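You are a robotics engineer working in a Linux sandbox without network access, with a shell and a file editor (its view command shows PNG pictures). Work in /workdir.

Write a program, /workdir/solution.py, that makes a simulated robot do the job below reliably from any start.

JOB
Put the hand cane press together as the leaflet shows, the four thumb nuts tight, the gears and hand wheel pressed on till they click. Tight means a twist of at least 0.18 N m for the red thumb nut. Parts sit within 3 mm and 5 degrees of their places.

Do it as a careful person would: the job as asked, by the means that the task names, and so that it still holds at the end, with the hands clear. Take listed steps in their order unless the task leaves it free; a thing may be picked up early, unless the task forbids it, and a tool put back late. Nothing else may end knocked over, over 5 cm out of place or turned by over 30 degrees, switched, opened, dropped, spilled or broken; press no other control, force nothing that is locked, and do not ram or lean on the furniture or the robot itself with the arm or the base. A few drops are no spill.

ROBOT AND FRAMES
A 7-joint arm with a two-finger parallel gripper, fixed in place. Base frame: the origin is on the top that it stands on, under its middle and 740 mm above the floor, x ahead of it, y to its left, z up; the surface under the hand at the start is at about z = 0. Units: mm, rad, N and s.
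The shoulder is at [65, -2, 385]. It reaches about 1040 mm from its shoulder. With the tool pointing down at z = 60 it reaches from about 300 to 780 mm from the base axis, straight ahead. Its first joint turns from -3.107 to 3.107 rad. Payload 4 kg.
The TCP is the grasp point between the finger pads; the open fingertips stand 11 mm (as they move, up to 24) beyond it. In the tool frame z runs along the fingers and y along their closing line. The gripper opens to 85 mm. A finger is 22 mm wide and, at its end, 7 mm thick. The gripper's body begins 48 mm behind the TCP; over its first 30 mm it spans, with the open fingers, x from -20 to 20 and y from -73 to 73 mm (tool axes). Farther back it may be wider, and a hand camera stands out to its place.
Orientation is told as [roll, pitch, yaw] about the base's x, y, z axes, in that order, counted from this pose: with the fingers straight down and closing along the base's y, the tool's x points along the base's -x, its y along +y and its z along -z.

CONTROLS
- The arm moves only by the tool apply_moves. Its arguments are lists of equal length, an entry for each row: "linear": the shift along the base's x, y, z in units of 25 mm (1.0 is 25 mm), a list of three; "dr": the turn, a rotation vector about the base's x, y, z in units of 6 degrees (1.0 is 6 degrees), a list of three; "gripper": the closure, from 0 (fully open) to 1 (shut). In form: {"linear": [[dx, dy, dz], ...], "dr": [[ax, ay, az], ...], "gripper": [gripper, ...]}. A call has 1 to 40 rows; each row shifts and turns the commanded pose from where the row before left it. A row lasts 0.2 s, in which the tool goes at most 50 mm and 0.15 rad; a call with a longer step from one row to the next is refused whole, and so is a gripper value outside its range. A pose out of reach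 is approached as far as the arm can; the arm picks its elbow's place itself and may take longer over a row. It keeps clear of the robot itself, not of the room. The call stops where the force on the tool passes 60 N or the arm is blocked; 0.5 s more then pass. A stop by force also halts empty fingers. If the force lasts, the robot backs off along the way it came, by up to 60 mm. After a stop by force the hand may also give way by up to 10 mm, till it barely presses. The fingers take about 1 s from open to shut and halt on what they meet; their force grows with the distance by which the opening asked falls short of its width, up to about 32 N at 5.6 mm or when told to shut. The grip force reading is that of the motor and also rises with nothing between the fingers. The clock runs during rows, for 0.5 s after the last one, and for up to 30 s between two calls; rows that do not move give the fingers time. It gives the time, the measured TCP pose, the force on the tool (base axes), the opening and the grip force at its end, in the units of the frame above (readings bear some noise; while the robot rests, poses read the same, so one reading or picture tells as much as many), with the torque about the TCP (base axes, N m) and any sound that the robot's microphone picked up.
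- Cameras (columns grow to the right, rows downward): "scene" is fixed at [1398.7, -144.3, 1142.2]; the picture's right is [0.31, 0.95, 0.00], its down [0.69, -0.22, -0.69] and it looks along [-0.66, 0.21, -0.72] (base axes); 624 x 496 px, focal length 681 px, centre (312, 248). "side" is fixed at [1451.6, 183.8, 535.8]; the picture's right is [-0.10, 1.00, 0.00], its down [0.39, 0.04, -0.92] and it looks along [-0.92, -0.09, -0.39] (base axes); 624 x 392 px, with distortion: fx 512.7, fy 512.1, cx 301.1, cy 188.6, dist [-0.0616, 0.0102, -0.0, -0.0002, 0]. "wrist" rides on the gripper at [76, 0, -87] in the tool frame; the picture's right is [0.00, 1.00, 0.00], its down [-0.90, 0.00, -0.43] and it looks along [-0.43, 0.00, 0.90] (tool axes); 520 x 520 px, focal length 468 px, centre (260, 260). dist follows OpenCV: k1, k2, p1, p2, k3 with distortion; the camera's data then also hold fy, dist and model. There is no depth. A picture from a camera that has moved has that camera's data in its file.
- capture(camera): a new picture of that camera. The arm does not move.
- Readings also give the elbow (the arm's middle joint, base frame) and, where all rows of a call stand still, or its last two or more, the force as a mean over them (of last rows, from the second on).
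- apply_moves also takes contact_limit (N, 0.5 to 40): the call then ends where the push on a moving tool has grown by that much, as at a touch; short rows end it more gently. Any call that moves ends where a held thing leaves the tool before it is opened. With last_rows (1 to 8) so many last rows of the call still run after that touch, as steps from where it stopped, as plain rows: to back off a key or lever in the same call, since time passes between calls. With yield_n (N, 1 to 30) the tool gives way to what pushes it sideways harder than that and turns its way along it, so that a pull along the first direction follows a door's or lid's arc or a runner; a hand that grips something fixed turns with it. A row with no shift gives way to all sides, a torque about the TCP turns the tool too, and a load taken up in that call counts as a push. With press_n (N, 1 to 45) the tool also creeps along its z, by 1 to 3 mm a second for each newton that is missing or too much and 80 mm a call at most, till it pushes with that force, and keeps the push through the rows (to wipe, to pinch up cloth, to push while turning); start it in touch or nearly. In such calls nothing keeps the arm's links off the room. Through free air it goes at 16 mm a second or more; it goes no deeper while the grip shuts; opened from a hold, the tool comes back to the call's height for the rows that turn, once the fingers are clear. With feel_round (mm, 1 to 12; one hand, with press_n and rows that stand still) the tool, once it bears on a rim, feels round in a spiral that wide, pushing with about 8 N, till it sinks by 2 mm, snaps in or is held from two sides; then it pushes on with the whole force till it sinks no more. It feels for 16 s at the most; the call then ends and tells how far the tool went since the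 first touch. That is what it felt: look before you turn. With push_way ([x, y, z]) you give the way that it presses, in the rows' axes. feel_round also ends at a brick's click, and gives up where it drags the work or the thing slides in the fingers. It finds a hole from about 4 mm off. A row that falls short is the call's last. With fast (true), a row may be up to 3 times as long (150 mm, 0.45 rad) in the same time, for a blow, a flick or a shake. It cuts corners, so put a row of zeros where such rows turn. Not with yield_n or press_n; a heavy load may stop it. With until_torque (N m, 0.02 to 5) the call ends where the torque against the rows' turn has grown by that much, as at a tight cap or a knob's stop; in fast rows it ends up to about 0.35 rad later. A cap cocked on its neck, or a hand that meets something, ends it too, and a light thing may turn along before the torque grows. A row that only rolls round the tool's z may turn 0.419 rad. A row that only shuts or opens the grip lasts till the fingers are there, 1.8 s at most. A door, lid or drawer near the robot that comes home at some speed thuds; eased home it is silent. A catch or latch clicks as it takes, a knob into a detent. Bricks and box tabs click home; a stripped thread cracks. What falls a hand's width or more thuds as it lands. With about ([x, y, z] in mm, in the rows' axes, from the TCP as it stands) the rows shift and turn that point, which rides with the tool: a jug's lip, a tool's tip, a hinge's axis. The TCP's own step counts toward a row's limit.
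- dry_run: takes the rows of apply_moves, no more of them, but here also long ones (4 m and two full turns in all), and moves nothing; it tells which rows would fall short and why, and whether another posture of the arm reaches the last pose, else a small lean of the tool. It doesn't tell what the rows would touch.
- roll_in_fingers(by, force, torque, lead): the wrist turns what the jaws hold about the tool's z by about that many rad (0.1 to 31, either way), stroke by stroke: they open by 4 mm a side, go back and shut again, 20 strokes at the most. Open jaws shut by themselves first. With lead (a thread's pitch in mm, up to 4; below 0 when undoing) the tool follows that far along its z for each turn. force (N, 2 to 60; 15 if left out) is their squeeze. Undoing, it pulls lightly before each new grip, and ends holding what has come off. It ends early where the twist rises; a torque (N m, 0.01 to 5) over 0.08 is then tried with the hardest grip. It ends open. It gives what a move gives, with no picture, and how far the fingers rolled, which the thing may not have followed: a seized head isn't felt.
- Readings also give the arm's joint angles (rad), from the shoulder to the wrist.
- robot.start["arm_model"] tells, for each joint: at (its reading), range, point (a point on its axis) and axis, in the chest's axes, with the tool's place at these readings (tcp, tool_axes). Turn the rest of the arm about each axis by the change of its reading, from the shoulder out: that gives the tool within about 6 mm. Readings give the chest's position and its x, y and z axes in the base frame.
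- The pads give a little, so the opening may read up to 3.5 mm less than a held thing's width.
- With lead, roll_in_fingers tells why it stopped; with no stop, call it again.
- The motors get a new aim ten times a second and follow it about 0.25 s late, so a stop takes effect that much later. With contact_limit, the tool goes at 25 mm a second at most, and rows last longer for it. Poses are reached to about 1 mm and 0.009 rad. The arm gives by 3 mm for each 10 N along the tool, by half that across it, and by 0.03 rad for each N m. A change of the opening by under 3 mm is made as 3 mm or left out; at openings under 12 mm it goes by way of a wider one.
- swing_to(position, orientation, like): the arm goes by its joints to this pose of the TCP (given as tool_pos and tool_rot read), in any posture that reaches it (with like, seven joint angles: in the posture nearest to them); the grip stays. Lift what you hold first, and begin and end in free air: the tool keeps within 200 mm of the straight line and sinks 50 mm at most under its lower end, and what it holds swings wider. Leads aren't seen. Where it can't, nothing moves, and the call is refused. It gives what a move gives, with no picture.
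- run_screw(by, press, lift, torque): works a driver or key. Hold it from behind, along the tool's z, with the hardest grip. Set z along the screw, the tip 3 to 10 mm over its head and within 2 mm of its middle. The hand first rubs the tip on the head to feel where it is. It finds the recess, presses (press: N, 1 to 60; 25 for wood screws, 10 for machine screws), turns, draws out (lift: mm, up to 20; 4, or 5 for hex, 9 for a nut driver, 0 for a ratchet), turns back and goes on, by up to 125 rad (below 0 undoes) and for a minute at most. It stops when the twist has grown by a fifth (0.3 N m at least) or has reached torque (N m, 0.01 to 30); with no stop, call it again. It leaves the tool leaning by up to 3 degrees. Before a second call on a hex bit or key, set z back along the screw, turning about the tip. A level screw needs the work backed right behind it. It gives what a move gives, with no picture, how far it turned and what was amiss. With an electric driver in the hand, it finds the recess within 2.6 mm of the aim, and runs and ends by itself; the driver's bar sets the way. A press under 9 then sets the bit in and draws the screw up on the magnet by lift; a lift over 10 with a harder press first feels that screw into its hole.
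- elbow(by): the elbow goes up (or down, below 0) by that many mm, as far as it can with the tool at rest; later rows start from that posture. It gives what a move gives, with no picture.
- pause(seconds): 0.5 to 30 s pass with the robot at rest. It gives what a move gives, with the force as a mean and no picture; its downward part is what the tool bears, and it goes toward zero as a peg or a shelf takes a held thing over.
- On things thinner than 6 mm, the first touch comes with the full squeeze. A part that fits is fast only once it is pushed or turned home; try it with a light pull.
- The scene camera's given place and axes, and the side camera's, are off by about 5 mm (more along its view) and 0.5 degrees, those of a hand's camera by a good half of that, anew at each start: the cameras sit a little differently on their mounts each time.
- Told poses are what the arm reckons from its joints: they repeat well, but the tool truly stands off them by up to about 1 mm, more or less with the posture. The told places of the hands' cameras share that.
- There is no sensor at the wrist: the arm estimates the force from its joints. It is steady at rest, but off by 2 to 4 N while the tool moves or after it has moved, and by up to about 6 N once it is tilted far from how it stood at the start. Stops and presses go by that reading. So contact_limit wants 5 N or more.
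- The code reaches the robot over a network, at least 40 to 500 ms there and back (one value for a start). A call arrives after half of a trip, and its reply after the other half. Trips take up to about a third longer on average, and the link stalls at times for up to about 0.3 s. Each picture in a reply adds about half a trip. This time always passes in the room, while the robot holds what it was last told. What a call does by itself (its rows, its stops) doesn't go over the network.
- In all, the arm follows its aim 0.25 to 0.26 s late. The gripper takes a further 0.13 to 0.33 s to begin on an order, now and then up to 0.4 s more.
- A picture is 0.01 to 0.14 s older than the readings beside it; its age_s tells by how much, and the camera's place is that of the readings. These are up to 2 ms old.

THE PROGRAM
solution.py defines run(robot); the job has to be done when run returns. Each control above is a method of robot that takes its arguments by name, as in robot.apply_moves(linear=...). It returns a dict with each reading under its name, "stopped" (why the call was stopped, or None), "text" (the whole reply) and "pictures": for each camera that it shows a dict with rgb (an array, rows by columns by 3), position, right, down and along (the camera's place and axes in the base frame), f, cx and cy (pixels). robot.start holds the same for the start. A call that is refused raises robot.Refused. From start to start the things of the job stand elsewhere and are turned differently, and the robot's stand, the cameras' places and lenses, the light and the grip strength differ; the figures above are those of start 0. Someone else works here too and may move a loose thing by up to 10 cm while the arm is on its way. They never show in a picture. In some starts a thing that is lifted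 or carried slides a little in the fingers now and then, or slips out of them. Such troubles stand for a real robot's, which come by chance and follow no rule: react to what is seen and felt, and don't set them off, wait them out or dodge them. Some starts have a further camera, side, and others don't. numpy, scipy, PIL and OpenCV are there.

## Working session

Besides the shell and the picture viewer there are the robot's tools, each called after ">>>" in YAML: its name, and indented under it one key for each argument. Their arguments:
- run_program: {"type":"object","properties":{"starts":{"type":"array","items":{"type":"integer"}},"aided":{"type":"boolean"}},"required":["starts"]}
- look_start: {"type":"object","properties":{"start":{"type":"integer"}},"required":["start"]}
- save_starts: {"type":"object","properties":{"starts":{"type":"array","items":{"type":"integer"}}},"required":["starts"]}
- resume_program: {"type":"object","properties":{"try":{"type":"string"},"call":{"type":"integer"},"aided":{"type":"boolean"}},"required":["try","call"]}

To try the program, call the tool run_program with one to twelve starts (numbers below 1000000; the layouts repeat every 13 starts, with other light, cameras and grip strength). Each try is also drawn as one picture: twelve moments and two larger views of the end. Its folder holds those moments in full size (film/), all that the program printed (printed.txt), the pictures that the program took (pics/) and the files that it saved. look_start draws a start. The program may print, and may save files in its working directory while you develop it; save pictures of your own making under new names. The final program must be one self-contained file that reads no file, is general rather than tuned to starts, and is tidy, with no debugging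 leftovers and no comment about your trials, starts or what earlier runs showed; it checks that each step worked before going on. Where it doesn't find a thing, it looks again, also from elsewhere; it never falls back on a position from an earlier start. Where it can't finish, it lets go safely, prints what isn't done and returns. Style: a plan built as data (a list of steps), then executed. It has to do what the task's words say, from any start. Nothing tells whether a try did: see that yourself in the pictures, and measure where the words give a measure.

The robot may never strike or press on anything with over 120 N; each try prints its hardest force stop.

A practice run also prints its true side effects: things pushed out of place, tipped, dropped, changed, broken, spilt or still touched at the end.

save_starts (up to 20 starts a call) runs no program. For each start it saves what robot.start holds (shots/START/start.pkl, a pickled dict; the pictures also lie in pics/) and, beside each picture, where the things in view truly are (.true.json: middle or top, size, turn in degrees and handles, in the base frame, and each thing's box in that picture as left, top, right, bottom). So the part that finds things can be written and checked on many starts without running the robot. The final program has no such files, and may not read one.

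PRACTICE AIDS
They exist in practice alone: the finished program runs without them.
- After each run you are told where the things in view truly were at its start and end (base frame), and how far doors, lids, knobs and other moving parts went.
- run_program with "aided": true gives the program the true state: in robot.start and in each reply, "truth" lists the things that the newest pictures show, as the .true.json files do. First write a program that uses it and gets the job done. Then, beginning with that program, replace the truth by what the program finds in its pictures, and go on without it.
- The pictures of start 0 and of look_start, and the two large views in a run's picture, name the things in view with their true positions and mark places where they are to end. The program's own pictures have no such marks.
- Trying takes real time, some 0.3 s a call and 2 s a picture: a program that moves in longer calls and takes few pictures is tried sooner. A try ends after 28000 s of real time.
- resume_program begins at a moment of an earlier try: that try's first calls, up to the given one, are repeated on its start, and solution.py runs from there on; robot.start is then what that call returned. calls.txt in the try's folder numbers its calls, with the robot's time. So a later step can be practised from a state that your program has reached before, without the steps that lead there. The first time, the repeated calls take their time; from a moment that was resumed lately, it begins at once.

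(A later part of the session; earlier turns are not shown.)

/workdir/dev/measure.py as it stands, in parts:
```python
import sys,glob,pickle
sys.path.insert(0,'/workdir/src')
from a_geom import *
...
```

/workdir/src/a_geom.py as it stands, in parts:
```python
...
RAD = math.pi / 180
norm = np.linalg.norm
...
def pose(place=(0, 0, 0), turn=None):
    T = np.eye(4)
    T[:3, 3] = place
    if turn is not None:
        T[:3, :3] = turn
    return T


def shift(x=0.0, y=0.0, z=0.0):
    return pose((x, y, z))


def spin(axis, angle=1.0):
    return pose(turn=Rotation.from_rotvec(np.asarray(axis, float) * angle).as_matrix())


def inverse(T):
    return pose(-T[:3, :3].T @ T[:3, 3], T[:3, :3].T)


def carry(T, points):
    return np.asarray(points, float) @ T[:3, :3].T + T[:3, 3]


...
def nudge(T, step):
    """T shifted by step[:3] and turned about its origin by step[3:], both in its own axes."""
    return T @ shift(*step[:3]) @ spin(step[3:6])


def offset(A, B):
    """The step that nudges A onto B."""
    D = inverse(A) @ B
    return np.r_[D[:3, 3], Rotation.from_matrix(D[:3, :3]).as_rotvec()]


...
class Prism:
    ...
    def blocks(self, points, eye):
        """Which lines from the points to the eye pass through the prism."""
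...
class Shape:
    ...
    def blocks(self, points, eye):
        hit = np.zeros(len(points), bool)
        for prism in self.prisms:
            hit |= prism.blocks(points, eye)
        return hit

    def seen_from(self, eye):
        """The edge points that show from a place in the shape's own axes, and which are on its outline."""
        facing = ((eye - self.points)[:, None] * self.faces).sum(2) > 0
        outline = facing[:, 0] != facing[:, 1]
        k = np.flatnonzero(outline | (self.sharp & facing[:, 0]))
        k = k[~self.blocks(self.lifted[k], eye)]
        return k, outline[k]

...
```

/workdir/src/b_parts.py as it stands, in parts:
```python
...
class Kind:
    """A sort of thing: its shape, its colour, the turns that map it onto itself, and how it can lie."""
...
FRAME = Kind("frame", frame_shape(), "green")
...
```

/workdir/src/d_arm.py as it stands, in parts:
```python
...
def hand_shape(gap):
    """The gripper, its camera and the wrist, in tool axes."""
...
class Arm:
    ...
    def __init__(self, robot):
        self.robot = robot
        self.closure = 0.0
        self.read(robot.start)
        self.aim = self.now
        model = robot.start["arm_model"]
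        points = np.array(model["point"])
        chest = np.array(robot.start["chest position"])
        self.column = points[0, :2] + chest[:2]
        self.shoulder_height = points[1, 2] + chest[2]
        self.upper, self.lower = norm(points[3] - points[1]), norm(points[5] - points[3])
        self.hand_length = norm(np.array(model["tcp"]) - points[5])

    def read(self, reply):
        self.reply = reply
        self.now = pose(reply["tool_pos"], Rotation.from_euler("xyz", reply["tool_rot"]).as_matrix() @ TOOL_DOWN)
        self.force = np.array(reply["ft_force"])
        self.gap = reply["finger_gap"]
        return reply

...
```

View /workdir/v/a.png

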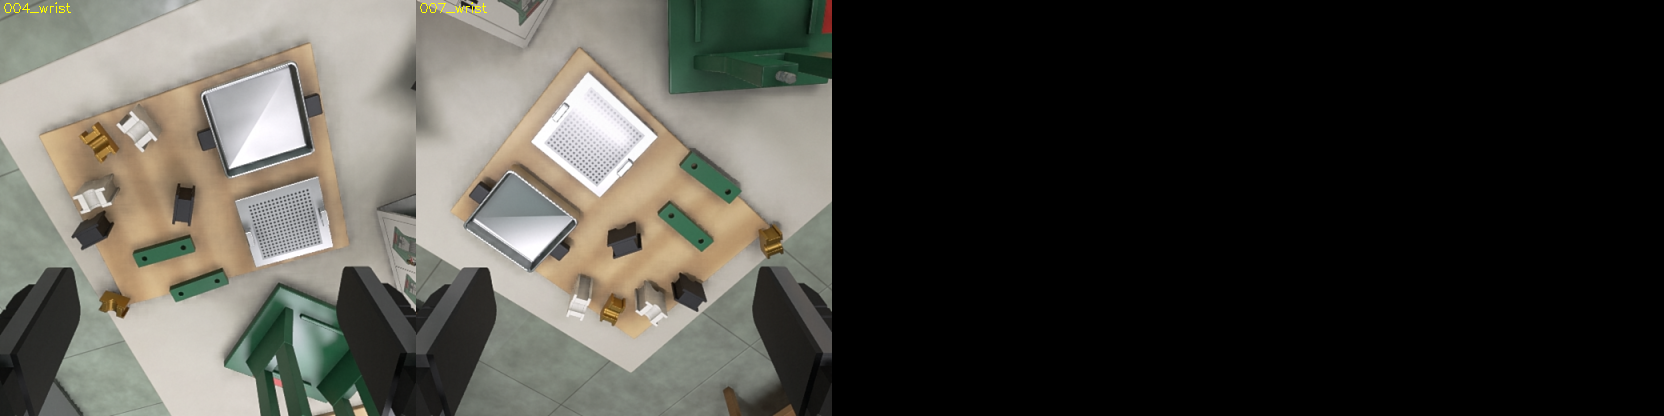

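>>> run_program:
  starts: [14,15,16,17,18,19,21,22,23,25]
  aided: true

```text
start 14: the program ran to its end; ended at 85 s after 32 calls; force stops 0; side effects: none; picture: runs/011_start14/film.png
truly, at the start (base frame, mm): green cane press frame middle [338.0, -288.0, 95.0], turned 112.0 degrees; steel juice pan middle [-60.0, -244.0, 20.0], turned -95.0 degrees; pulp sieve middle [127.0, -220.0, 19.0], turned 0.0 degrees; bronze bearing middle [-45.0, -345.0, 18.0], turned 0.0 degrees; white spacer bearing middle [10.0, -345.0, 31.0], turned 0.0 degrees; black pressure bearing middle [65.0, -345.0, 27.0], turned 0.0 degrees; green yoke middle [118.0, -380.0, 14.0], turned 0.0 degrees; bronze bearing middle [-45.0, -420.0, 18.0], turned 0.0 degrees; white spacer bearing middle [10.0, -420.0, 31.0], turned 0.0 degrees; black pressure bearing middle [65.0, -420.0, 27.0], turned 0.0 degrees; green yoke middle [172.0, -380.0, 14.0], turned 0.0 degrees; grooved short roller middle [629.0, -243.0, 30.0], turned 90.0 degrees; fluted long roller middle [638.0, -168.0, 30.0], turned 92.0 degrees; red thumb nut middle [502.0, -401.0, 12.0], turned 61.0 degrees; red thumb nut middle [570.0, -424.0, 16.0], turned -1.0 degrees; red thumb nut middle [697.0, -479.0, 8.0], turned -121.0 degrees
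truly, at the end (base frame, mm): green cane press frame middle [338.0, -288.0, 95.0], turned 112.0 degrees; steel juice pan middle [-60.0, -244.0, 20.0], turned -95.0 degrees; pulp sieve middle [127.0, -220.0, 19.0], turned 0.0 degrees; bronze bearing middle [-45.0, -345.0, 18.0], turned 0.0 degrees; white spacer bearing middle [10.0, -345.0, 31.0], turned 0.0 degrees; black pressure bearing middle [65.0, -345.0, 27.0], turned 0.0 degrees; green yoke middle [118.0, -380.0, 14.0], turned 0.0 degrees; bronze bearing middle [-45.0, -420.0, 18.0], turned 0.0 degrees; white spacer bearing middle [10.0, -420.0, 31.0], turned 0.0 degrees; black pressure bearing middle [65.0, -420.0, 27.0], turned 0.0 degrees; green yoke middle [172.0, -380.0, 14.0], turned 0.0 degrees; grooved short roller middle [629.0, -243.0, 30.0], turned 90.0 degrees; fluted long roller middle [638.0, -168.0, 30.0], turned 92.0 degrees; red thumb nut middle [502.0, -401.0, 12.0], turned 61.0 degrees; red thumb nut middle [570.0, -424.0, 16.0], turned -1.0 degrees; red thumb nut middle [697.0, -479.0, 8.0], turned -121.0 degrees
roll -2.23 -2.136

start 15: the program ran to its end; ended at 91 s after 36 calls; force stops 0; side effects: none; picture: runs/011_start15/film.png
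truly, at the start (base frame, mm): green cane press frame middle [577.0, -86.0, 95.0], turned -42.0 degrees; steel juice pan middle [255.0, -269.0, 20.0], turned 45.0 degrees; pulp sieve middle [352.0, -172.0, 19.0], turned 45.0 degrees; bronze bearing middle [294.0, -379.0, 18.0], turned 7.0 degrees; white spacer bearing middle [330.0, -331.0, 31.0], turned 129.0 degrees; black pressure bearing middle [396.0, -304.0, 27.0], turned 45.0 degrees; green yoke middle [437.0, -284.0, 14.0], turned 55.0 degrees; bronze bearing middle [458.0, -198.0, 18.0], turned -24.0 degrees; white spacer bearing middle [420.0, -413.0, 31.0], turned 113.0 degrees; black pressure bearing middle [449.0, -357.0, 27.0], turned 45.0 degrees; green yoke middle [581.0, -289.0, 11.0], turned -107.0 degrees; grooved short roller middle [734.0, 162.0, 30.0], turned 134.0 degrees; fluted long roller middle [688.0, 222.0, 30.0], turned 137.0 degrees; red thumb nut middle [848.0, 87.0, 16.0], turned -102.0 degrees; red thumb nut middle [809.0, 138.0, 16.0], turned 107.0 degrees; red thumb nut middle [785.0, -76.0, 9.0], turned -54.0 degrees
truly, at the end (base frame, mm): green cane press frame middle [577.0, -86.0, 95.0], turned -42.0 degrees; steel juice pan middle [255.0, -269.0, 20.0], turned 45.0 degrees; pulp sieve middle [352.0, -172.0, 19.0], turned 45.0 degrees; bronze bearing middle [294.0, -379.0, 18.0], turned 7.0 degrees; white spacer bearing middle [330.0, -331.0, 31.0], turned 129.0 degrees; black pressure bearing middle [396.0, -304.0, 27.0], turned 45.0 degrees; green yoke middle [437.0, -284.0, 14.0], turned 55.0 degrees; bronze bearing middle [458.0, -198.0, 18.0], turned -24.0 degrees; white spacer bearing middle [420.0, -413.0, 31.0], turned 113.0 degrees; black pressure bearing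 middle [449.0, -357.0, 27.0], turned 45.0 degrees; green yoke middle [581.0, -289.0, 11.0], turned -107.0 degrees; grooved short roller middle [734.0, 162.0, 30.0], turned 134.0 degrees; fluted long roller middle [688.0, 222.0, 30.0], turned 137.0 degrees; red thumb nut middle [848.0, 87.0, 16.0], turned -102.0 degrees; red thumb nut middle [809.0, 138.0, 16.0], turned 107.0 degrees; red thumb nut middle [785.0, -76.0, 9.0], turned -54.0 degrees
roll -2.38 -2.335

start 16: the program ran to its end; ended at 76 s after 32 calls; force stops 0; side effects: none; picture: runs/011_start16/film.png
truly, at the start (base frame, mm): green cane press frame middle [506.0, 0.0, 95.0], turned -56.0 degrees; steel juice pan middle [255.0, -198.0, 20.0], turned 45.0 degrees; pulp sieve middle [351.0, -101.0, 19.0], turned 45.0 degrees; bronze bearing middle [303.0, -325.0, 18.0], turned -60.0 degrees; white spacer bearing middle [357.0, -272.0, 31.0], turned 45.0 degrees; black pressure bearing middle [396.0, -233.0, 27.0], turned 45.0 degrees; green yoke middle [418.0, -165.0, 14.0], turned 139.0 degrees; bronze bearing middle [372.0, -389.0, 18.0], turned -94.0 degrees; white spacer bearing middle [410.0, -325.0, 31.0], turned 45.0 degrees; black pressure bearing middle [449.0, -286.0, 27.0], turned 45.0 degrees; green yoke middle [482.0, -219.0, 14.0], turned 98.0 degrees; grooved short roller middle [734.0, 232.0, 30.0], turned 134.0 degrees; fluted long roller middle [688.0, 292.0, 30.0], turned 136.0 degrees; red thumb nut middle [900.0, 127.0, 16.0], turned -29.0 degrees; red thumb nut middle [774.0, 64.0, 16.0], turned -145.0 degrees; red thumb nut middle [710.0, 85.0, 16.0], turned -47.0 degrees
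truly, at the end (base frame, mm): green cane press frame middle [506.0, 0.0, 95.0], turned -56.0 degrees; steel juice pan middle [255.0, -198.0, 20.0], turned 45.0 degrees; pulp sieve middle [351.0, -101.0, 19.0], turned 45.0 degrees; bronze bearing middle [303.0, -325.0, 18.0], turned -60.0 degrees; white spacer bearing middle [357.0, -272.0, 31.0], turned 45.0 degrees; black pressure bearing middle [396.0, -233.0, 27.0], turned 45.0 degrees; green yoke middle [418.0, -165.0, 14.0], turned 139.0 degrees; bronze bearing middle [372.0, -389.0, 18.0], turned -94.0 degrees; white spacer bearing middle [410.0, -325.0, 31.0], turned 45.0 degrees; black pressure bearing middle [449.0, -286.0, 27.0], turned 45.0 degrees; green yoke middle [482.0, -219.0, 14.0], turned 98.0 degrees; grooved short roller middle [734.0, 232.0, 30.0], turned 134.0 degrees; fluted long roller middle [688.0, 292.0, 30.0], turned 136.0 degrees; red thumb nut middle [900.0, 127.0, 16.0], turned -29.0 degrees; red thumb nut middle [774.0, 64.0, 16.0], turned -145.0 degrees; red thumb nut middle [710.0, 85.0, 16.0], turned -47.0 degrees
roll -2.99 -2.651

start 17: the program ran to its end; ended at 89 s after 34 calls; force stops 0; side effects: none; picture: runs/011_start17/film.png
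truly, at the start (base frame, mm): green cane press frame middle [578.0, -54.0, 95.0], turned -129.0 degrees; steel juice pan middle [187.0, -261.0, 20.0], turned 10.0 degrees; pulp sieve middle [357.0, -104.0, 19.0], turned 151.0 degrees; bronze bearing middle [284.0, -359.0, 18.0], turned 99.0 degrees; white spacer bearing middle [322.0, -308.0, 31.0], turned 45.0 degrees; black pressure bearing middle [368.0, -279.0, 27.0], turned -159.0 degrees; green yoke middle [423.0, -256.0, 14.0], turned 45.0 degrees; bronze bearing middle [346.0, -416.0, 18.0], turned 128.0 degrees; white spacer bearing middle [375.0, -361.0, 31.0], turned 45.0 degrees; black pressure bearing middle [414.0, -322.0, 27.0], turned 45.0 degrees; green yoke middle [513.0, -235.0, 12.0], turned 169.0 degrees; grooved short roller middle [699.0, 197.0, 30.0], turned 134.0 degrees; fluted long roller middle [653.0, 257.0, 30.0], turned 136.0 degrees; red thumb nut middle [775.0, -37.0, 9.0], turned -34.0 degrees; red thumb nut middle [767.0, 70.0, 16.0], turned 45.0 degrees; red thumb nut middle [791.0, 127.0, 16.0], turned 28.0 degrees
truly, at the end (base frame, mm): green cane press frame middle [578.0, -54.0, 95.0], turned -129.0 degrees; steel juice pan middle [187.0, -261.0, 20.0], turned 10.0 degrees; pulp sieve middle [357.0, -104.0, 19.0], turned 151.0 degrees; bronze bearing middle [284.0, -359.0, 18.0], turned 99.0 degrees; white spacer bearing middle [322.0, -308.0, 31.0], turned 45.0 degrees; black pressure bearing middle [368.0, -279.0, 27.0], turned -159.0 degrees; green yoke middle [423.0, -256.0, 14.0], turned 45.0 degrees; bronze bearing middle [346.0, -416.0, 18.0], turned 128.0 degrees; white spacer bearing middle [375.0, -361.0, 31.0], turned 45.0 degrees; black pressure bearing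 middle [414.0, -322.0, 27.0], turned 45.0 degrees; green yoke middle [513.0, -235.0, 12.0], turned 169.0 degrees; grooved short roller middle [699.0, 197.0, 30.0], turned 134.0 degrees; fluted long roller middle [653.0, 257.0, 30.0], turned 136.0 degrees; red thumb nut middle [775.0, -37.0, 9.0], turned -34.0 degrees; red thumb nut middle [767.0, 70.0, 16.0], turned 45.0 degrees; red thumb nut middle [791.0, 127.0, 16.0], turned 28.0 degrees
roll -3.02 -2.648

start 18: the program ran to its end; ended at 86 s after 34 calls; force stops 0; side effects: none; picture: runs/011_start18/film.png
truly, at the start (base frame, mm): green cane press frame middle [416.0, 415.0, 95.0], turned -175.0 degrees; steel juice pan middle [270.0, 40.0, 20.0], turned 90.0 degrees; pulp sieve middle [264.0, 229.0, 19.0], turned 105.0 degrees; bronze bearing middle [376.0, -12.0, 18.0], turned 179.0 degrees; white spacer bearing middle [426.0, 279.0, 11.0], turned -7.0 degrees; black pressure bearing middle [367.0, 115.0, 27.0], turned -159.0 degrees; green yoke middle [430.0, 168.0, 14.0], turned 90.0 degrees; bronze bearing middle [443.0, 4.0, 18.0], turned 92.0 degrees; white spacer bearing middle [470.0, 60.0, 31.0], turned 90.0 degrees; black pressure bearing middle [458.0, 128.0, 27.0], turned 69.0 degrees; green yoke middle [530.0, 137.0, 11.0], turned 23.0 degrees; grooved short roller middle [305.0, 683.0, 30.0], turned 179.0 degrees; fluted long roller middle [230.0, 694.0, 30.0], turned -179.0 degrees; red thumb nut middle [401.0, 697.0, 16.0], turned -13.0 degrees; red thumb nut middle [329.0, 541.0, 8.0], turned -41.0 degrees; red thumb nut middle [464.0, 598.0, 16.0], turned -172.0 degrees
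truly, at the end (base frame, mm): green cane press frame middle [416.0, 415.0, 95.0], turned -175.0 degrees; steel juice pan middle [270.0, 40.0, 20.0], turned 90.0 degrees; pulp sieve middle [264.0, 229.0, 19.0], turned 105.0 degrees; bronze bearing middle [376.0, -12.0, 18.0], turned 179.0 degrees; white spacer bearing middle [426.0, 279.0, 11.0], turned -7.0 degrees; black pressure bearing middle [367.0, 115.0, 27.0], turned -159.0 degrees; green yoke middle [430.0, 168.0, 14.0], turned 90.0 degrees; bronze bearing middle [443.0, 4.0, 18.0], turned 92.0 degrees; white spacer bearing middle [470.0, 60.0, 31.0], turned 90.0 degrees; black pressure bearing middle [458.0, 128.0, 27.0], turned 69.0 degrees; green yoke middle [530.0, 137.0, 11.0], turned 23.0 degrees; grooved short roller middle [305.0, 683.0, 30.0], turned 179.0 degrees; fluted long roller middle [230.0, 694.0, 30.0], turned -179.0 degrees; red thumb nut middle [401.0, 697.0, 16.0], turned -13.0 degrees; red thumb nut middle [329.0, 541.0, 8.0], turned -41.0 degrees; red thumb nut middle [464.0, 598.0, 16.0], turned -172.0 degrees
roll 1.96 1.913

start 19: the program ran to its end; ended at 92 s after 36 calls; force stops 0; side effects: none; picture: runs/011_start19/film.png
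truly, at the start (base frame, mm): green cane press frame middle [417.0, 373.0, 95.0], turned -176.0 degrees; steel juice pan middle [314.0, -57.0, 20.0], turned 12.0 degrees; pulp sieve middle [320.0, 127.0, 19.0], turned 90.0 degrees; bronze bearing middle [445.0, -45.0, 18.0], turned 90.0 degrees; white spacer bearing middle [583.0, 129.0, 27.0], turned -61.0 degrees; black pressure bearing middle [424.0, 155.0, 27.0], turned -86.0 degrees; green yoke middle [480.0, 118.0, 14.0], turned 90.0 degrees; bronze bearing middle [580.0, 5.0, 15.0], turned 69.0 degrees; white spacer bearing middle [520.0, 10.0, 31.0], turned 90.0 degrees; black pressure bearing middle [520.0, 65.0, 27.0], turned 90.0 degrees; green yoke middle [512.0, 204.0, 11.0], turned 52.0 degrees; grooved short roller middle [355.0, 633.0, 30.0], turned 179.0 degrees; fluted long roller middle [280.0, 644.0, 30.0], turned -178.0 degrees; red thumb nut middle [541.0, 572.0, 16.0], turned -28.0 degrees; red thumb nut middle [462.0, 692.0, 16.0], turned -97.0 degrees; red thumb nut middle [486.0, 643.0, 16.0], turned -42.0 degrees
truly, at the end (base frame, mm): green cane press frame middle [417.0, 373.0, 95.0], turned -176.0 degrees; steel juice pan middle [314.0, -57.0, 20.0], turned 12.0 degrees; pulp sieve middle [320.0, 127.0, 19.0], turned 90.0 degrees; bronze bearing middle [445.0, -45.0, 18.0], turned 90.0 degrees; white spacer bearing middle [583.0, 129.0, 27.0], turned -61.0 degrees; black pressure bearing middle [424.0, 155.0, 27.0], turned -86.0 degrees; green yoke middle [480.0, 118.0, 14.0], turned 90.0 degrees; bronze bearing middle [580.0, 5.0, 15.0], turned 69.0 degrees; white spacer bearing middle [520.0, 10.0, 31.0], turned 90.0 degrees; black pressure bearing middle [520.0, 65.0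, 27.0], turned 90.0 degrees; green yoke middle [512.0, 204.0, 11.0], turned 52.0 degrees; grooved short roller middle [355.0, 633.0, 30.0], turned 179.0 degrees; fluted long roller middle [280.0, 644.0, 30.0], turned -178.0 degrees; red thumb nut middle [541.0, 572.0, 16.0], turned -28.0 degrees; red thumb nut middle [462.0, 692.0, 16.0], turned -97.0 degrees; red thumb nut middle [486.0, 643.0, 16.0], turned -42.0 degrees
roll 2.42 2.344

start 21: the program ran to its end; ended at 82 s after 32 calls; force stops 0; side effects: none; picture: runs/011_start21/film.png
truly, at the start (base frame, mm): green cane press frame middle [421.0, 399.0, 95.0], turned 15.0 degrees; steel juice pan middle [298.0, 4.0, 20.0], turned -136.0 degrees; pulp sieve middle [276.0, 194.0, 19.0], turned 14.0 degrees; bronze bearing middle [412.0, -3.0, 18.0], turned 161.0 degrees; white spacer bearing middle [468.0, -47.0, 23.0], turned 177.0 degrees; black pressure bearing middle [373.0, 130.0, 27.0], turned 142.0 degrees; green yoke middle [422.0, 181.0, 14.0], turned 90.0 degrees; bronze bearing middle [463.0, 18.0, 18.0], turned 90.0 degrees; white spacer bearing middle [462.0, 73.0, 31.0], turned 90.0 degrees; black pressure bearing middle [475.0, 120.0, 27.0], turned -154.0 degrees; green yoke middle [422.0, 235.0, 14.0], turned 90.0 degrees; grooved short roller middle [304.0, 673.0, 30.0], turned -175.0 degrees; fluted long roller middle [228.0, 675.0, 30.0], turned -173.0 degrees; red thumb nut middle [452.0, 589.0, 16.0], turned 96.0 degrees; red thumb nut middle [498.0, 579.0, 16.0], turned -11.0 degrees; red thumb nut middle [399.0, 561.0, 16.0], turned 134.0 degrees
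truly, at the end (base frame, mm): green cane press frame middle [421.0, 399.0, 95.0], turned 15.0 degrees; steel juice pan middle [298.0, 4.0, 20.0], turned -136.0 degrees; pulp sieve middle [276.0, 194.0, 19.0], turned 14.0 degrees; bronze bearing middle [412.0, -3.0, 18.0], turned 161.0 degrees; white spacer bearing middle [468.0, -47.0, 23.0], turned 177.0 degrees; black pressure bearing middle [373.0, 130.0, 27.0], turned 142.0 degrees; green yoke middle [422.0, 181.0, 14.0], turned 90.0 degrees; bronze bearing middle [463.0, 18.0, 18.0], turned 90.0 degrees; white spacer bearing middle [462.0, 73.0, 31.0], turned 90.0 degrees; black pressure bearing middle [475.0, 120.0, 27.0], turned -154.0 degrees; green yoke middle [422.0, 235.0, 14.0], turned 90.0 degrees; grooved short roller middle [304.0, 673.0, 30.0], turned -175.0 degrees; fluted long roller middle [228.0, 675.0, 30.0], turned -173.0 degrees; red thumb nut middle [452.0, 589.0, 16.0], turned 96.0 degrees; red thumb nut middle [498.0, 579.0, 16.0], turned -11.0 degrees; red thumb nut middle [399.0, 561.0, 16.0], turned 134.0 degrees
roll 1.87 1.815

start 22: the program ran to its end; ended at 91 s after 35 calls; force stops 0; side effects: none; picture: runs/011_start22/film.png
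truly, at the start (base frame, mm): green cane press frame middle [578.0, 24.0, 95.0], turned -41.0 degrees; steel juice pan middle [228.0, -270.0, 19.0], turned 117.0 degrees; pulp sieve middle [355.0, -109.0, 19.0], turned 46.0 degrees; bronze bearing middle [332.0, -354.0, 18.0], turned 129.0 degrees; white spacer bearing middle [522.0, -161.0, 27.0], turned 138.0 degrees; black pressure bearing middle [348.0, -219.0, 27.0], turned -35.0 degrees; green yoke middle [413.0, -160.0, 14.0], turned 135.0 degrees; bronze bearing middle [379.0, -372.0, 18.0], turned 46.0 degrees; white spacer bearing middle [417.0, -333.0, 31.0], turned 46.0 degrees; black pressure bearing middle [455.0, -293.0, 27.0], turned 46.0 degrees; green yoke middle [541.0, -263.0, 14.0], turned -129.0 degrees; grooved short roller middle [734.0, 232.0, 30.0], turned 134.0 degrees; fluted long roller middle [688.0, 293.0, 30.0], turned 136.0 degrees; red thumb nut middle [773.0, 36.0, 16.0], turned 171.0 degrees; red thumb nut middle [846.0, 56.0, 16.0], turned -115.0 degrees; red thumb nut middle [944.0, 134.0, 11.0], turned -70.0 degrees
truly, at the end (base frame, mm): green cane press frame middle [578.0, 24.0, 95.0], turned -41.0 degrees; steel juice pan middle [228.0, -270.0, 19.0], turned 117.0 degrees; pulp sieve middle [355.0, -109.0, 19.0], turned 46.0 degrees; bronze bearing middle [332.0, -354.0, 18.0], turned 129.0 degrees; white spacer bearing middle [522.0, -161.0, 27.0], turned 138.0 degrees; black pressure bearing middle [348.0, -219.0, 27.0], turned -35.0 degrees; green yoke middle [413.0, -160.0, 14.0], turned 135.0 degrees; bronze bearing middle [379.0, -372.0, 18.0], turned 46.0 degrees; white spacer bearing middle [417.0, -333.0, 31.0], turned 46.0 degrees; black pressure bearing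 middle [455.0, -293.0, 27.0], turned 46.0 degrees; green yoke middle [541.0, -263.0, 14.0], turned -129.0 degrees; grooved short roller middle [734.0, 232.0, 30.0], turned 134.0 degrees; fluted long roller middle [688.0, 293.0, 30.0], turned 136.0 degrees; red thumb nut middle [773.0, 36.0, 16.0], turned 171.0 degrees; red thumb nut middle [846.0, 56.0, 16.0], turned -115.0 degrees; red thumb nut middle [944.0, 134.0, 11.0], turned -70.0 degrees
roll 3.1 2.457
travel (None, np.float64(215.2), [11.14, 0.92, -1.57], [0.115, 1.274, -0.101, 0.028, 0.096, 1.436, -1.574])

start 23: the program ran to its end; ended at 97 s after 37 calls; force stops 0; side effects: none; picture: runs/011_start23/film.png
truly, at the start (base frame, mm): green cane press frame middle [410.0, -361.0, 95.0], turned -169.0 degrees; steel juice pan middle [-1.0, -276.0, 20.0], turned -79.0 degrees; pulp sieve middle [177.0, -270.0, 19.0], turned 0.0 degrees; bronze bearing middle [5.0, -395.0, 18.0], turned 0.0 degrees; white spacer bearing middle [60.0, -395.0, 31.0], turned 0.0 degrees; black pressure bearing middle [164.0, -355.0, 27.0], turned -178.0 degrees; green yoke middle [168.0, -430.0, 14.0], turned 0.0 degrees; bronze bearing middle [5.0, -470.0, 18.0], turned 0.0 degrees; white spacer bearing middle [60.0, -470.0, 31.0], turned 0.0 degrees; black pressure bearing middle [115.0, -470.0, 27.0], turned 0.0 degrees; green yoke middle [18.0, -528.0, 11.0], turned 110.0 degrees; grooved short roller middle [683.0, -305.0, 30.0], turned 89.0 degrees; fluted long roller middle [693.0, -230.0, 30.0], turned 91.0 degrees; red thumb nut middle [566.0, -341.0, 16.0], turned 89.0 degrees; red thumb nut middle [542.0, -511.0, 8.0], turned -97.0 degrees; red thumb nut middle [593.0, -526.0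, 9.0], turned -16.0 degrees
truly, at the end (base frame, mm): green cane press frame middle [410.0, -361.0, 95.0], turned -169.0 degrees; steel juice pan middle [-1.0, -276.0, 20.0], turned -79.0 degrees; pulp sieve middle [177.0, -270.0, 19.0], turned 0.0 degrees; bronze bearing middle [5.0, -395.0, 18.0], turned 0.0 degrees; white spacer bearing middle [60.0, -395.0, 31.0], turned 0.0 degrees; black pressure bearing middle [164.0, -355.0, 27.0], turned -178.0 degrees; green yoke middle [168.0, -430.0, 14.0], turned 0.0 degrees; bronze bearing middle [5.0, -470.0, 18.0], turned 0.0 degrees; white spacer bearing middle [60.0, -470.0, 31.0], turned 0.0 degrees; black pressure bearing middle [115.0, -470.0, 27.0], turned 0.0 degrees; green yoke middle [18.0, -528.0, 11.0], turned 110.0 degrees; grooved short roller middle [683.0, -305.0, 30.0], turned 89.0 degrees; fluted long roller middle [693.0, -230.0, 30.0], turned 91.0 degrees; red thumb nut middle [566.0, -341.0, 16.0], turned 89.0 degrees; red thumb nut middle [542.0, -511.0, 8.0], turned -97.0 degrees; red thumb nut middle [593.0, -526.0, 9.0], turned -16.0 degrees
roll -2.92 -2.538

start 25: the program ran to its end; ended at 105 s after 36 calls; force stops 0; side effects: none; picture: runs/011_start25/film.png
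truly, at the start (base frame, mm): green cane press frame middle [510.0, 82.0, 95.0], turned -123.0 degrees; steel juice pan middle [168.0, -152.0, 20.0], turned -42.0 degrees; pulp sieve middle [332.0, -6.0, 19.0], turned 51.0 degrees; bronze bearing middle [254.0, -265.0, 18.0], turned -7.0 degrees; white spacer bearing middle [426.0, -256.0, 28.0], turned -165.0 degrees; black pressure bearing middle [308.0, -159.0, 27.0], turned -49.0 degrees; green yoke middle [387.0, -150.0, 14.0], turned 45.0 degrees; bronze bearing middle [301.0, -293.0, 18.0], turned 45.0 degrees; white spacer bearing middle [359.0, -281.0, 31.0], turned 116.0 degrees; black pressure bearing middle [378.0, -216.0, 27.0], turned 45.0 degrees; green yoke middle [497.0, -137.0, 11.0], turned 74.0 degrees; grooved short roller middle [663.0, 303.0, 30.0], turned 134.0 degrees; fluted long roller middle [618.0, 363.0, 30.0], turned 137.0 degrees; red thumb nut middle [707.0, 58.0, 8.0], turned 77.0 degrees; red thumb nut middle [738.0, 253.0, 16.0], turned -100.0 degrees; red thumb nut middle [822.0, 153.0, 11.0], turned 154.0 degrees
truly, at the end (base frame, mm): green cane press frame middle [510.0, 82.0, 95.0], turned -123.0 degrees; steel juice pan middle [168.0, -152.0, 20.0], turned -42.0 degrees; pulp sieve middle [332.0, -6.0, 19.0], turned 51.0 degrees; bronze bearing middle [254.0, -265.0, 18.0], turned -7.0 degrees; white spacer bearing middle [426.0, -256.0, 28.0], turned -165.0 degrees; black pressure bearing middle [308.0, -159.0, 27.0], turned -49.0 degrees; green yoke middle [387.0, -150.0, 14.0], turned 45.0 degrees; bronze bearing middle [301.0, -293.0, 18.0], turned 45.0 degrees; white spacer bearing middle [359.0, -281.0, 31.0], turned 116.0 degrees; black pressure bearing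 middle [378.0, -216.0, 27.0], turned 45.0 degrees; green yoke middle [497.0, -137.0, 11.0], turned 74.0 degrees; grooved short roller middle [663.0, 303.0, 30.0], turned 134.0 degrees; fluted long roller middle [618.0, 363.0, 30.0], turned 137.0 degrees; red thumb nut middle [707.0, 58.0, 8.0], turned 77.0 degrees; red thumb nut middle [738.0, 253.0, 16.0], turned -100.0 degrees; red thumb nut middle [822.0, 153.0, 11.0], turned 154.0 degrees
roll -2.55 -2.346
```

```bash
cd /workdir && mkdir -p data && for d in runs/010_* runs/011_*; do n=${d##*start}; cp $d/shots.pkl data/L$((n%13)).pkl; done; ls data; cat > dev/sheet.py <<'E'
import pickle,cv2,numpy as np,sys
def sheet(ims,cols,out='/workdir/v/a.png',size=None):
    if size: ims=[cv2.resize(i,(size,size*i.shape[0]//i.shape[1]),interpolation=cv2.INTER_AREA if size<i.shape[1] else cv2.INTER_CUBIC) for i in ims]
    h=max(i.shape[0] for i in ims); w=max(i.shape[1] for i in ims)
    o=np.zeros(((len(ims)+cols-1)//cols*h,cols*w,3),np.uint8)
    for k,i in enumerate(ims): o[k//cols*h:k//cols*h+i.shape[0],k%cols*w:k%cols*w+i.shape[1]]=i
    cv2.imwrite(out,o[:,:,::-1])
def load(L): return pickle.load(open(f'/workdir/data/L{L}.pkl','rb'))
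LS=[0,1,2,3,4,5,6,7,8,9,10,12]
E
python3 - <<'E'
import sys; sys.path.insert(0,'/workdir/dev')
from sheet import *
sheet([[s for s in load(L)['shots'] if s['name']=='b2a'][0]['pic']['rgb'] for L in LS],4,size=440)
E
```

```text
L0.pkl
L1.pkl
L10.pkl
L12.pkl
L2.pkl
L3.pkl
L4.pkl
L5.pkl
L6.pkl
L7.pkl
L8.pkl
L9.pkl
```

View /workdir/v/a.png

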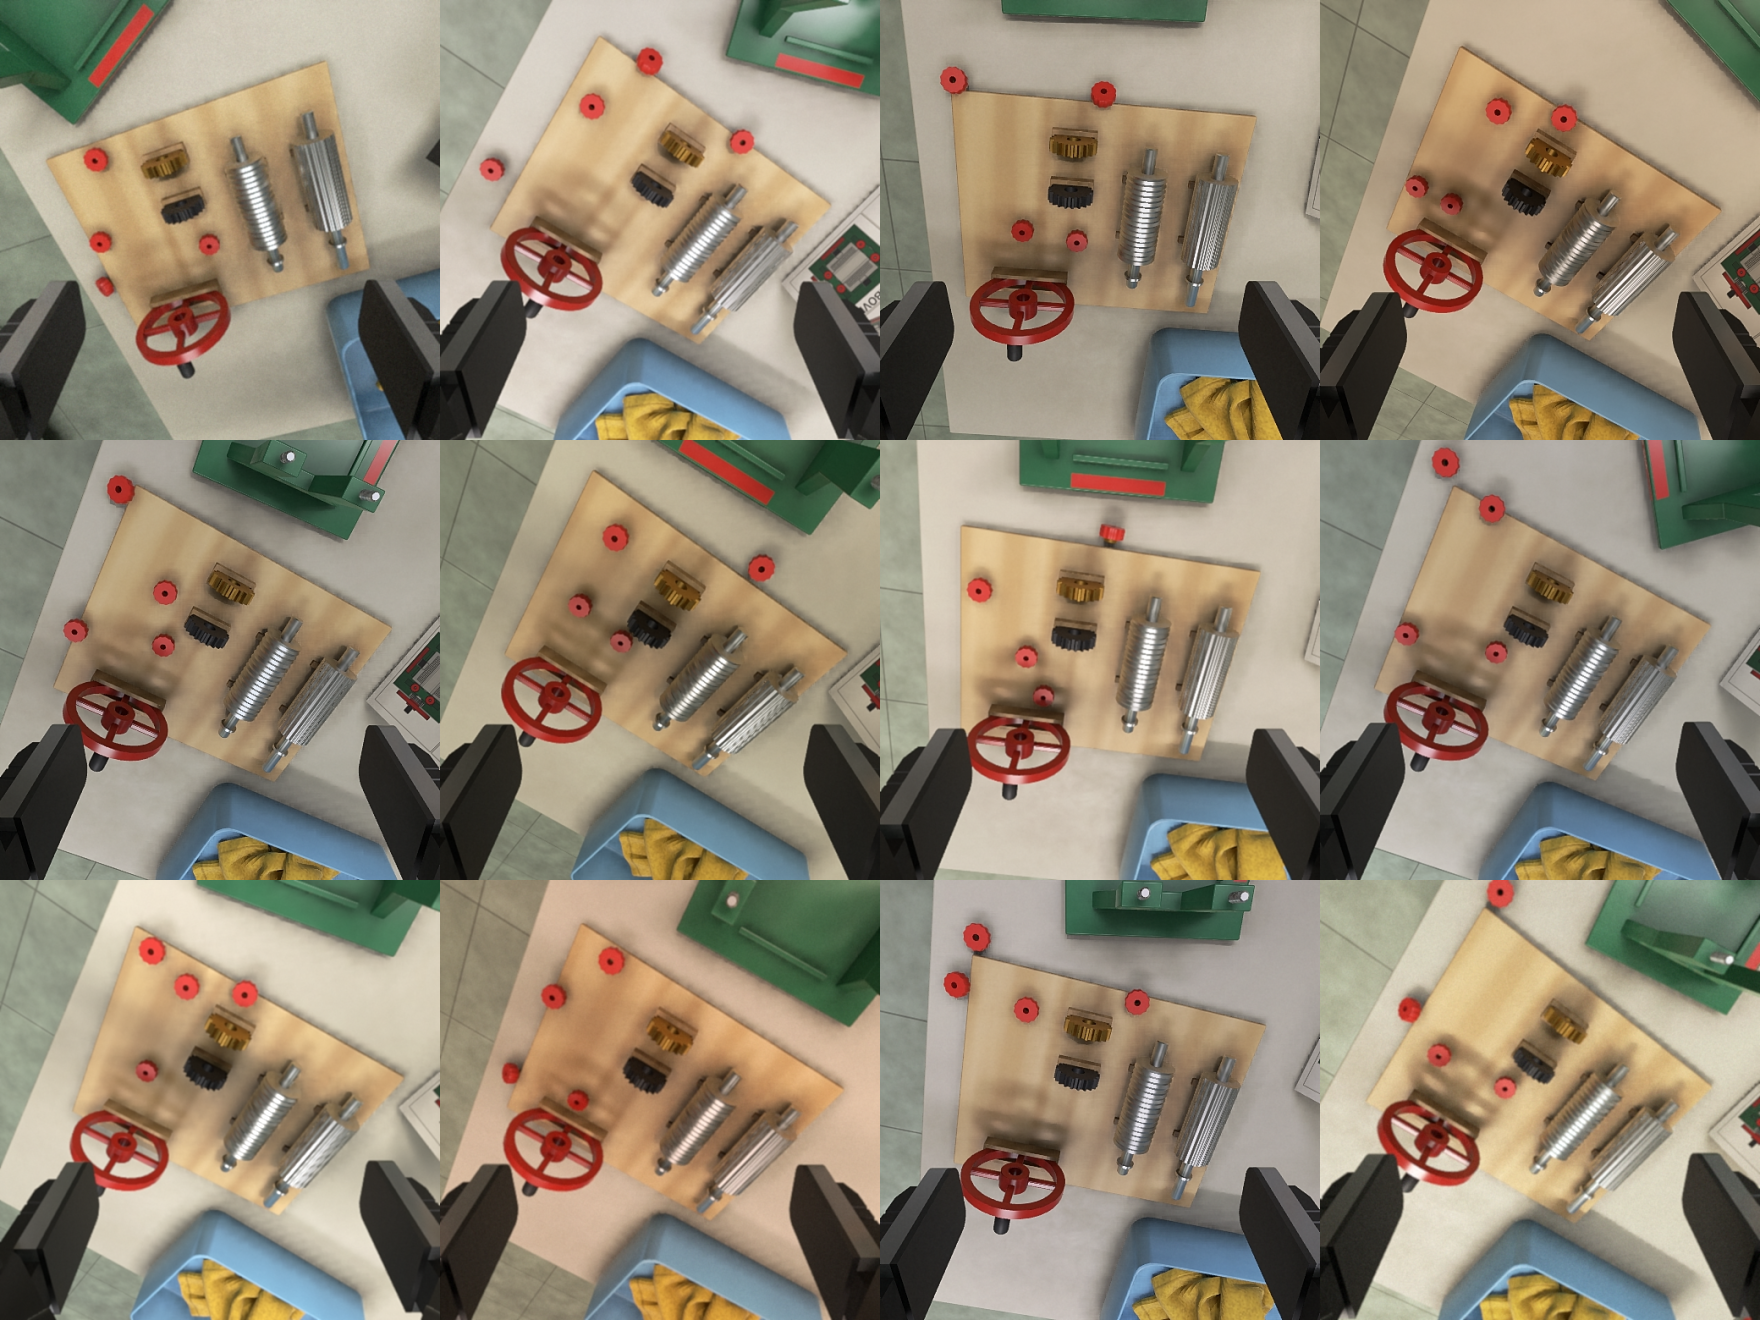

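```bash
cd /workdir
cat > src/c_vision.py <<'E'
from b_parts import *  # part

# -------------------------------------------------------------------- vision


class View:
    """One picture with its camera, and maps of its edges and colours."""

    def __init__(self, picture, mount=np.eye(4), hand=None):
        axes = Rotation.from_matrix(np.c_[picture["right"], picture["down"], picture["along"]]).as_matrix()
        self.told = pose(picture["position"], axes)
        self.camera = self.told @ mount
        self.hand = hand
        self.focal = picture["f"]
        self.centre = np.array([picture["cx"], picture["cy"]]) - 0.5
        self.rgb = np.asarray(picture["rgb"], np.float32)
        self.size = np.array(self.rgb.shape[1::-1])
        self.tone = cv2.GaussianBlur(np.sqrt(self.rgb + 6) * 16, (0, 0), 0.7)
        self.maps = {}

    @property
    def eye(self):
        return self.camera[:3, 3]

    def pixels(self, points):
        q = carry(inverse(self.camera), points)
        return q[..., :2] / np.maximum(q[..., 2:], 1) * self.focal + self.centre

    def ground(self, pixels, height):
        """Where the rays through the pixels meet a level plane."""
        rays = np.c_[(np.reshape(pixels, (-1, 2)) - self.centre) / self.focal, np.ones(np.size(pixels) // 2)]
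        rays = rays @ self.camera[:3, :3].T
        return self.eye + rays * ((height - self.eye[2]) / np.minimum(rays[:, 2:], -0.05))

    def shows(self, points, others=(), border=4):
        """Which points are in the picture and not hidden by the hand or by other bodies."""
        uv = self.pixels(points)
        seen = ((uv > border) & (uv < self.size - 1 - border)).all(1)
        for body in [*others, *filter(None, [self.hand])]:
            if seen.any() and body.may_block(points[seen], self.eye):
                local = inverse(body.T)
                seen[seen] = ~body.kind.shape.blocks(carry(local, points[seen]), carry(local, self.eye))
        return seen

    def edge_peaks(self, uv, normals, reach):
        """Offsets and strengths of the edges that cross lines of so many pixels either way."""
        steps = np.arange(-reach - 1, reach + 1.01, 0.5)
        profile = 0
        for aside in (-1.5, 0, 1.5):
            line = uv[:, None] + normals[:, None] * steps[:, None] + normals[:, None, ::-1] * (-aside, aside)
            profile = profile + cv2.remap(self.tone, line.astype(np.float32), None, cv2.INTER_LINEAR,
                                          borderMode=cv2.BORDER_REPLICATE) / 3
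        slope = norm(profile[:, 2:] - profile[:, :-2], axis=2)
        before, here, after = slope[:, :-2], slope[:, 1:-1], slope[:, 2:]
        peak = (here >= before) & (here > after) & (here > 2)
        finer = 0.25 * (after - before) / np.maximum(2 * here - after - before, 1e-6)
        return steps[2:-2] + np.where(peak, finer, 0), np.where(peak, here / (here + 10), 0)

    def edge_points(self, shape, T, others=(), most=600):
        """The edge points that should show: indices, places in camera axes, normals of their sight planes, outline."""
        local = inverse(self.camera) @ T
        k, outline = shape.seen_from(inverse(local)[:3, 3])
        q = carry(local, shape.points[k])
        planes = np.cross(q, shape.tangents[k] @ local[:3, :3].T)
        width = norm(planes[:, :2], axis=1)
        keep = np.flatnonzero((width > 0.25 * q[:, 2]) & self.shows(carry(T, shape.lifted[k]), others))
        if len(keep) > most:
            keep = keep[np.linspace(0, len(keep) - 1, most).astype(int)]
        return k[keep], q[keep], planes[keep] / width[keep, None], outline[keep]


class Body:
    """A thing of some kind at a pose."""

    def __init__(self, kind, T, rating=0.0):
        self.kind, self.T, self.rating = kind, T, rating

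    @property
    def middle(self):
        return carry(self.T, self.kind.shape.middle)

    def may_block(self, points, eye):
        rays, to_middle = points - eye, self.middle - eye
        nearest = rays * np.clip(rays @ to_middle / (rays ** 2).sum(1), 0, 1)[:, None]
        return (norm(nearest - to_middle, axis=1) < self.kind.shape.radius).any()


def fit(shape, guess, views, spread, reaches=(8, 5, 3, 2), others=(), start=None, mount_spread=None):
    """The pose near a guess at which the shape's edges lie on those of the pictures.

    spread is a square root of the guess's covariance, in the shape's own axes. With mount_spread the
    camera's place on the hand is fitted too; the views are changed to match.
    """
    T = guess if start is None else start
    trust = np.zeros((12, 12))
    trust[:6, :6] = np.linalg.inv(spread @ spread.T)
    trust[6:, 6:] = np.diag(np.asarray(1e-6 * np.ones(6) if mount_spread is None else mount_spread) ** -2.0)
    for reach in reaches:
        rows = []
        for view in views:
            k, q, planes, outline = view.edge_points(shape, T, others)
            if len(k) > 5:
                slope = planes * view.focal / q[:, 2:]
                own = slope @ (inverse(view.camera) @ T)[:3, :3]
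                jacobian = np.c_[own, np.cross(shape.points[k], own), -slope, -np.cross(q, slope)]
                found = view.edge_peaks(q[:, :2] / q[:, 2:] * view.focal + view.centre, planes[:, :2], reach)
                rows.append((jacobian, *found, np.full((len(k), 1), min(0.5, 60 / len(k)))))
        if not rows:
            break
        jacobian, places, strengths, weights = (np.vstack(part) for part in zip(*rows))
        pull = trust @ np.r_[offset(T, guess), offset(views[0].camera, views[0].told)]
        pull[6:] *= mount_spread is not None
        step = np.zeros(12)
        for blur in np.geomspace(reach / 2, max(reach / 5, 0.6), 6):
            votes = strengths * np.exp(-0.5 * ((places - (jacobian @ step)[:, None]) / blur) ** 2)
            total = votes.sum(1)
            weighted = jacobian * (weights[:, 0] * total / (total + 0.15) / blur ** 2)[:, None]
            step = np.linalg.solve(weighted.T @ jacobian + trust,
                                   weighted.T @ ((votes * places).sum(1) / (total + 1e-9)) + pull)
        T = nudge(T, step[:6])
        if mount_spread is not None:
            for view in views:
                view.camera = nudge(view.camera, step[6:])
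    return T


def spread_of(T, shifts, turns, centre=(0, 0, 0), axes=np.eye(3)):
    """Leeway along and about the given axes (base frame), through a point of the shape, as fit takes it."""
    local = T[:3, :3].T @ axes
    lever = np.cross(centre, local.T).T
    return np.block([[local * shifts, lever * turns], [np.zeros((3, 3)), local * turns]])
E
cat > dev/vis.py <<'E'
import sys,pickle,time
sys.path[:0]=['/workdir/src','/workdir/dev']
from c_vision import *
from sheet import *
import d_arm
def toolT(o): return pose(o["tool_pos"], Rotation.from_euler("xyz", o["tool_rot"]).as_matrix() @ d_arm.TOOL_DOWN)
def mkview(s,mount=np.eye(4)):
    v=View(s['pic'],mount,Body(Kind('hand',d_arm.hand_shape(s['o']['finger_gap']),None),toolT(s['o']))); v.name=s.get('name'); return v
def draw(v,bodies,crop=None,size=440,gamma=0.8,others=()):
    P=[v.pixels(carry(b.T,b.kind.shape.points[v.edge_points(b.kind.shape,b.T,others,most=3000)[0]])) for b in bodies]
    if crop is None: M=np.array([[size/v.size[0],0,0],[0,size/v.size[0],0]]); W=(size,int(size*v.size[1]/v.size[0]))
    else:
        q=np.clip(v.pixels(carry(crop.T,crop.kind.shape.corners)),0,v.size); c=(q.min(0)+q.max(0))/2; sc=size/((q.max(0)-q.min(0)).max()+24)
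        M=np.array([[sc,0,size/2-sc*c[0]],[0,sc,size/2-sc*c[1]]]); W=(size,size)
    im=cv2.warpAffine((255*(v.rgb/255)**gamma).astype(np.uint8),M,W,flags=cv2.INTER_CUBIC)
    for p in P:
        for u,w in np.round(p@M[:,:2].T+M[:,2]).astype(int):
            if 0<=u<W[0] and 0<=w<W[1]: im[w:w+(2 if crop else 1),u:u+(2 if crop else 1)]=(0,255,255)
    return im
def eul(T): return np.r_[T[:3,3].round(1),np.degrees(Rotation.from_matrix(T[:3,:3]).as_euler('xyz')).round(1)]
np.set_printoptions(suppress=True,linewidth=160)
E
python3 - <<'E'
import sys; sys.path.insert(0,'/workdir/dev')
from vis import *
out={}
for L in LS:
    d=load(L); fr=d['truth'][0]; T0=shift(*fr['centre'][:2])@spin(Z,fr['yaw']*RAD)
    vs=[mkview(s) for s in d['shots'] if s['name'][0]=='f']
    t=time.time()
    G=T0@shift(3,-3)@spin(Z,0.02)
    T=fit(FRAME.shape,G,vs,spread_of(G,[10,10,.3],[.001,.001,.1]),(14,10,7,5,3,2,2),mount_spread=[3,3,3,.006,.006,.006])
    m=inverse(vs[0].told)@vs[0].camera; out[L]=(m,T)
    res=[offset(T,fit(FRAME.shape,T,[v],spread_of(T,[1,1,1],[.002,.002,.003]),(3,2)))[:3].round(1) for v in vs]
    print(L,offset(T0,T).round(3)[[0,1,2,5]],offset(np.eye(4),m).round(4),*res,round(time.time()-t,2))
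pickle.dump(out,open('/workdir/data/mounts.pkl','wb'))
E
```

```text
0 [ 0.603  0.783 -0.023  0.013] [-0.638   0.6336 -2.3131 -0.0015  0.0001  0.0005] [0. 0. 0.] [0. 0. 0.] [0. 0. 0.] 0.04
1 [-0.07   0.246 -0.039  0.008] [ 0.3581  0.2909 -4.1373 -0.0015 -0.0013 -0.0009] [0. 0. 0.] [0. 0. 0.] [0. 0. 0.] 0.04
2 [-1.273 -0.449  0.013 -0.001] [ 1.0737  1.5181  2.5455 -0.0017 -0.0017 -0.0015] [ 0.2 -0.2 -0.6] [0.  0.1 0.7] [ 0.2 -0.1 -0. ] 0.13
3 [ 0.223 -0.067 -0.029  0.004] [-0.0084 -1.766  -4.0195  0.0028  0.0022  0.001 ] [0. 0. 0.] [0. 0. 0.] [0. 0. 0.] 0.04
4 [-0.207 -0.066 -0.02   0.003] [-0.537  -0.0913 -2.3007  0.0007 -0.0016 -0.0005] [0. 0. 0.] [0. 0. 0.] [0. 0. 0.] 0.04
5 [-0.45   0.28   0.015 -0.002] [-0.824  -0.0158  1.5783 -0.0026 -0.0003  0.0003] [-0.1  0.1 -0.6] [-0.1 -0.   0.6] [-0.1  0.1  0.4] 0.13
6 [-3.394  1.134 -0.023 -0.01 ] [-0.3348  0.4254 -2.2856  0.0028  0.0012  0.0006] [0. 0. 0.] [0. 0. 0.] [0. 0. 0.] 0.14
7 [ 0.345  0.153 -0.027 -0.002] [-0.5469 -0.1615 -3.0887  0.002   0.001   0.0007] [0. 0. 0.] [0. 0. 0.] [0. 0. 0.] 0.04
8 [ 0.032  0.291 -0.057  0.013] [-2.1719 -0.215  -6.3474  0.0013  0.0002  0.0014] [0. 0. 0.] [0. 0. 0.] [0. 0. 0.] 0.04
9 [-0.541  1.765 -0.016 -0.011] [ 1.5377 -0.9904 -2.396   0.0016  0.0016 -0.0003] [0. 0. 0.] [0. 0. 0.] [0. 0. 0.] 0.05
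10 [ 0.016 -0.037 -0.009  0.01 ] [-1.2849 -0.8996 -1.3989  0.001  -0.0015  0.0002] [-0.1 -0.   0.1] [-0.  -0.1 -0.1] [-0.  -0.  -0.1] 0.13
12 [-0.69  -0.166 -0.011 -0.   ] [-1.1382  3.1189  0.1581 -0.0033  0.0024  0.0017] [-0.1 -0.1 -0.2] [-0.2  0.1  0.2] [-0.  -0.   0.1] 0.13
```

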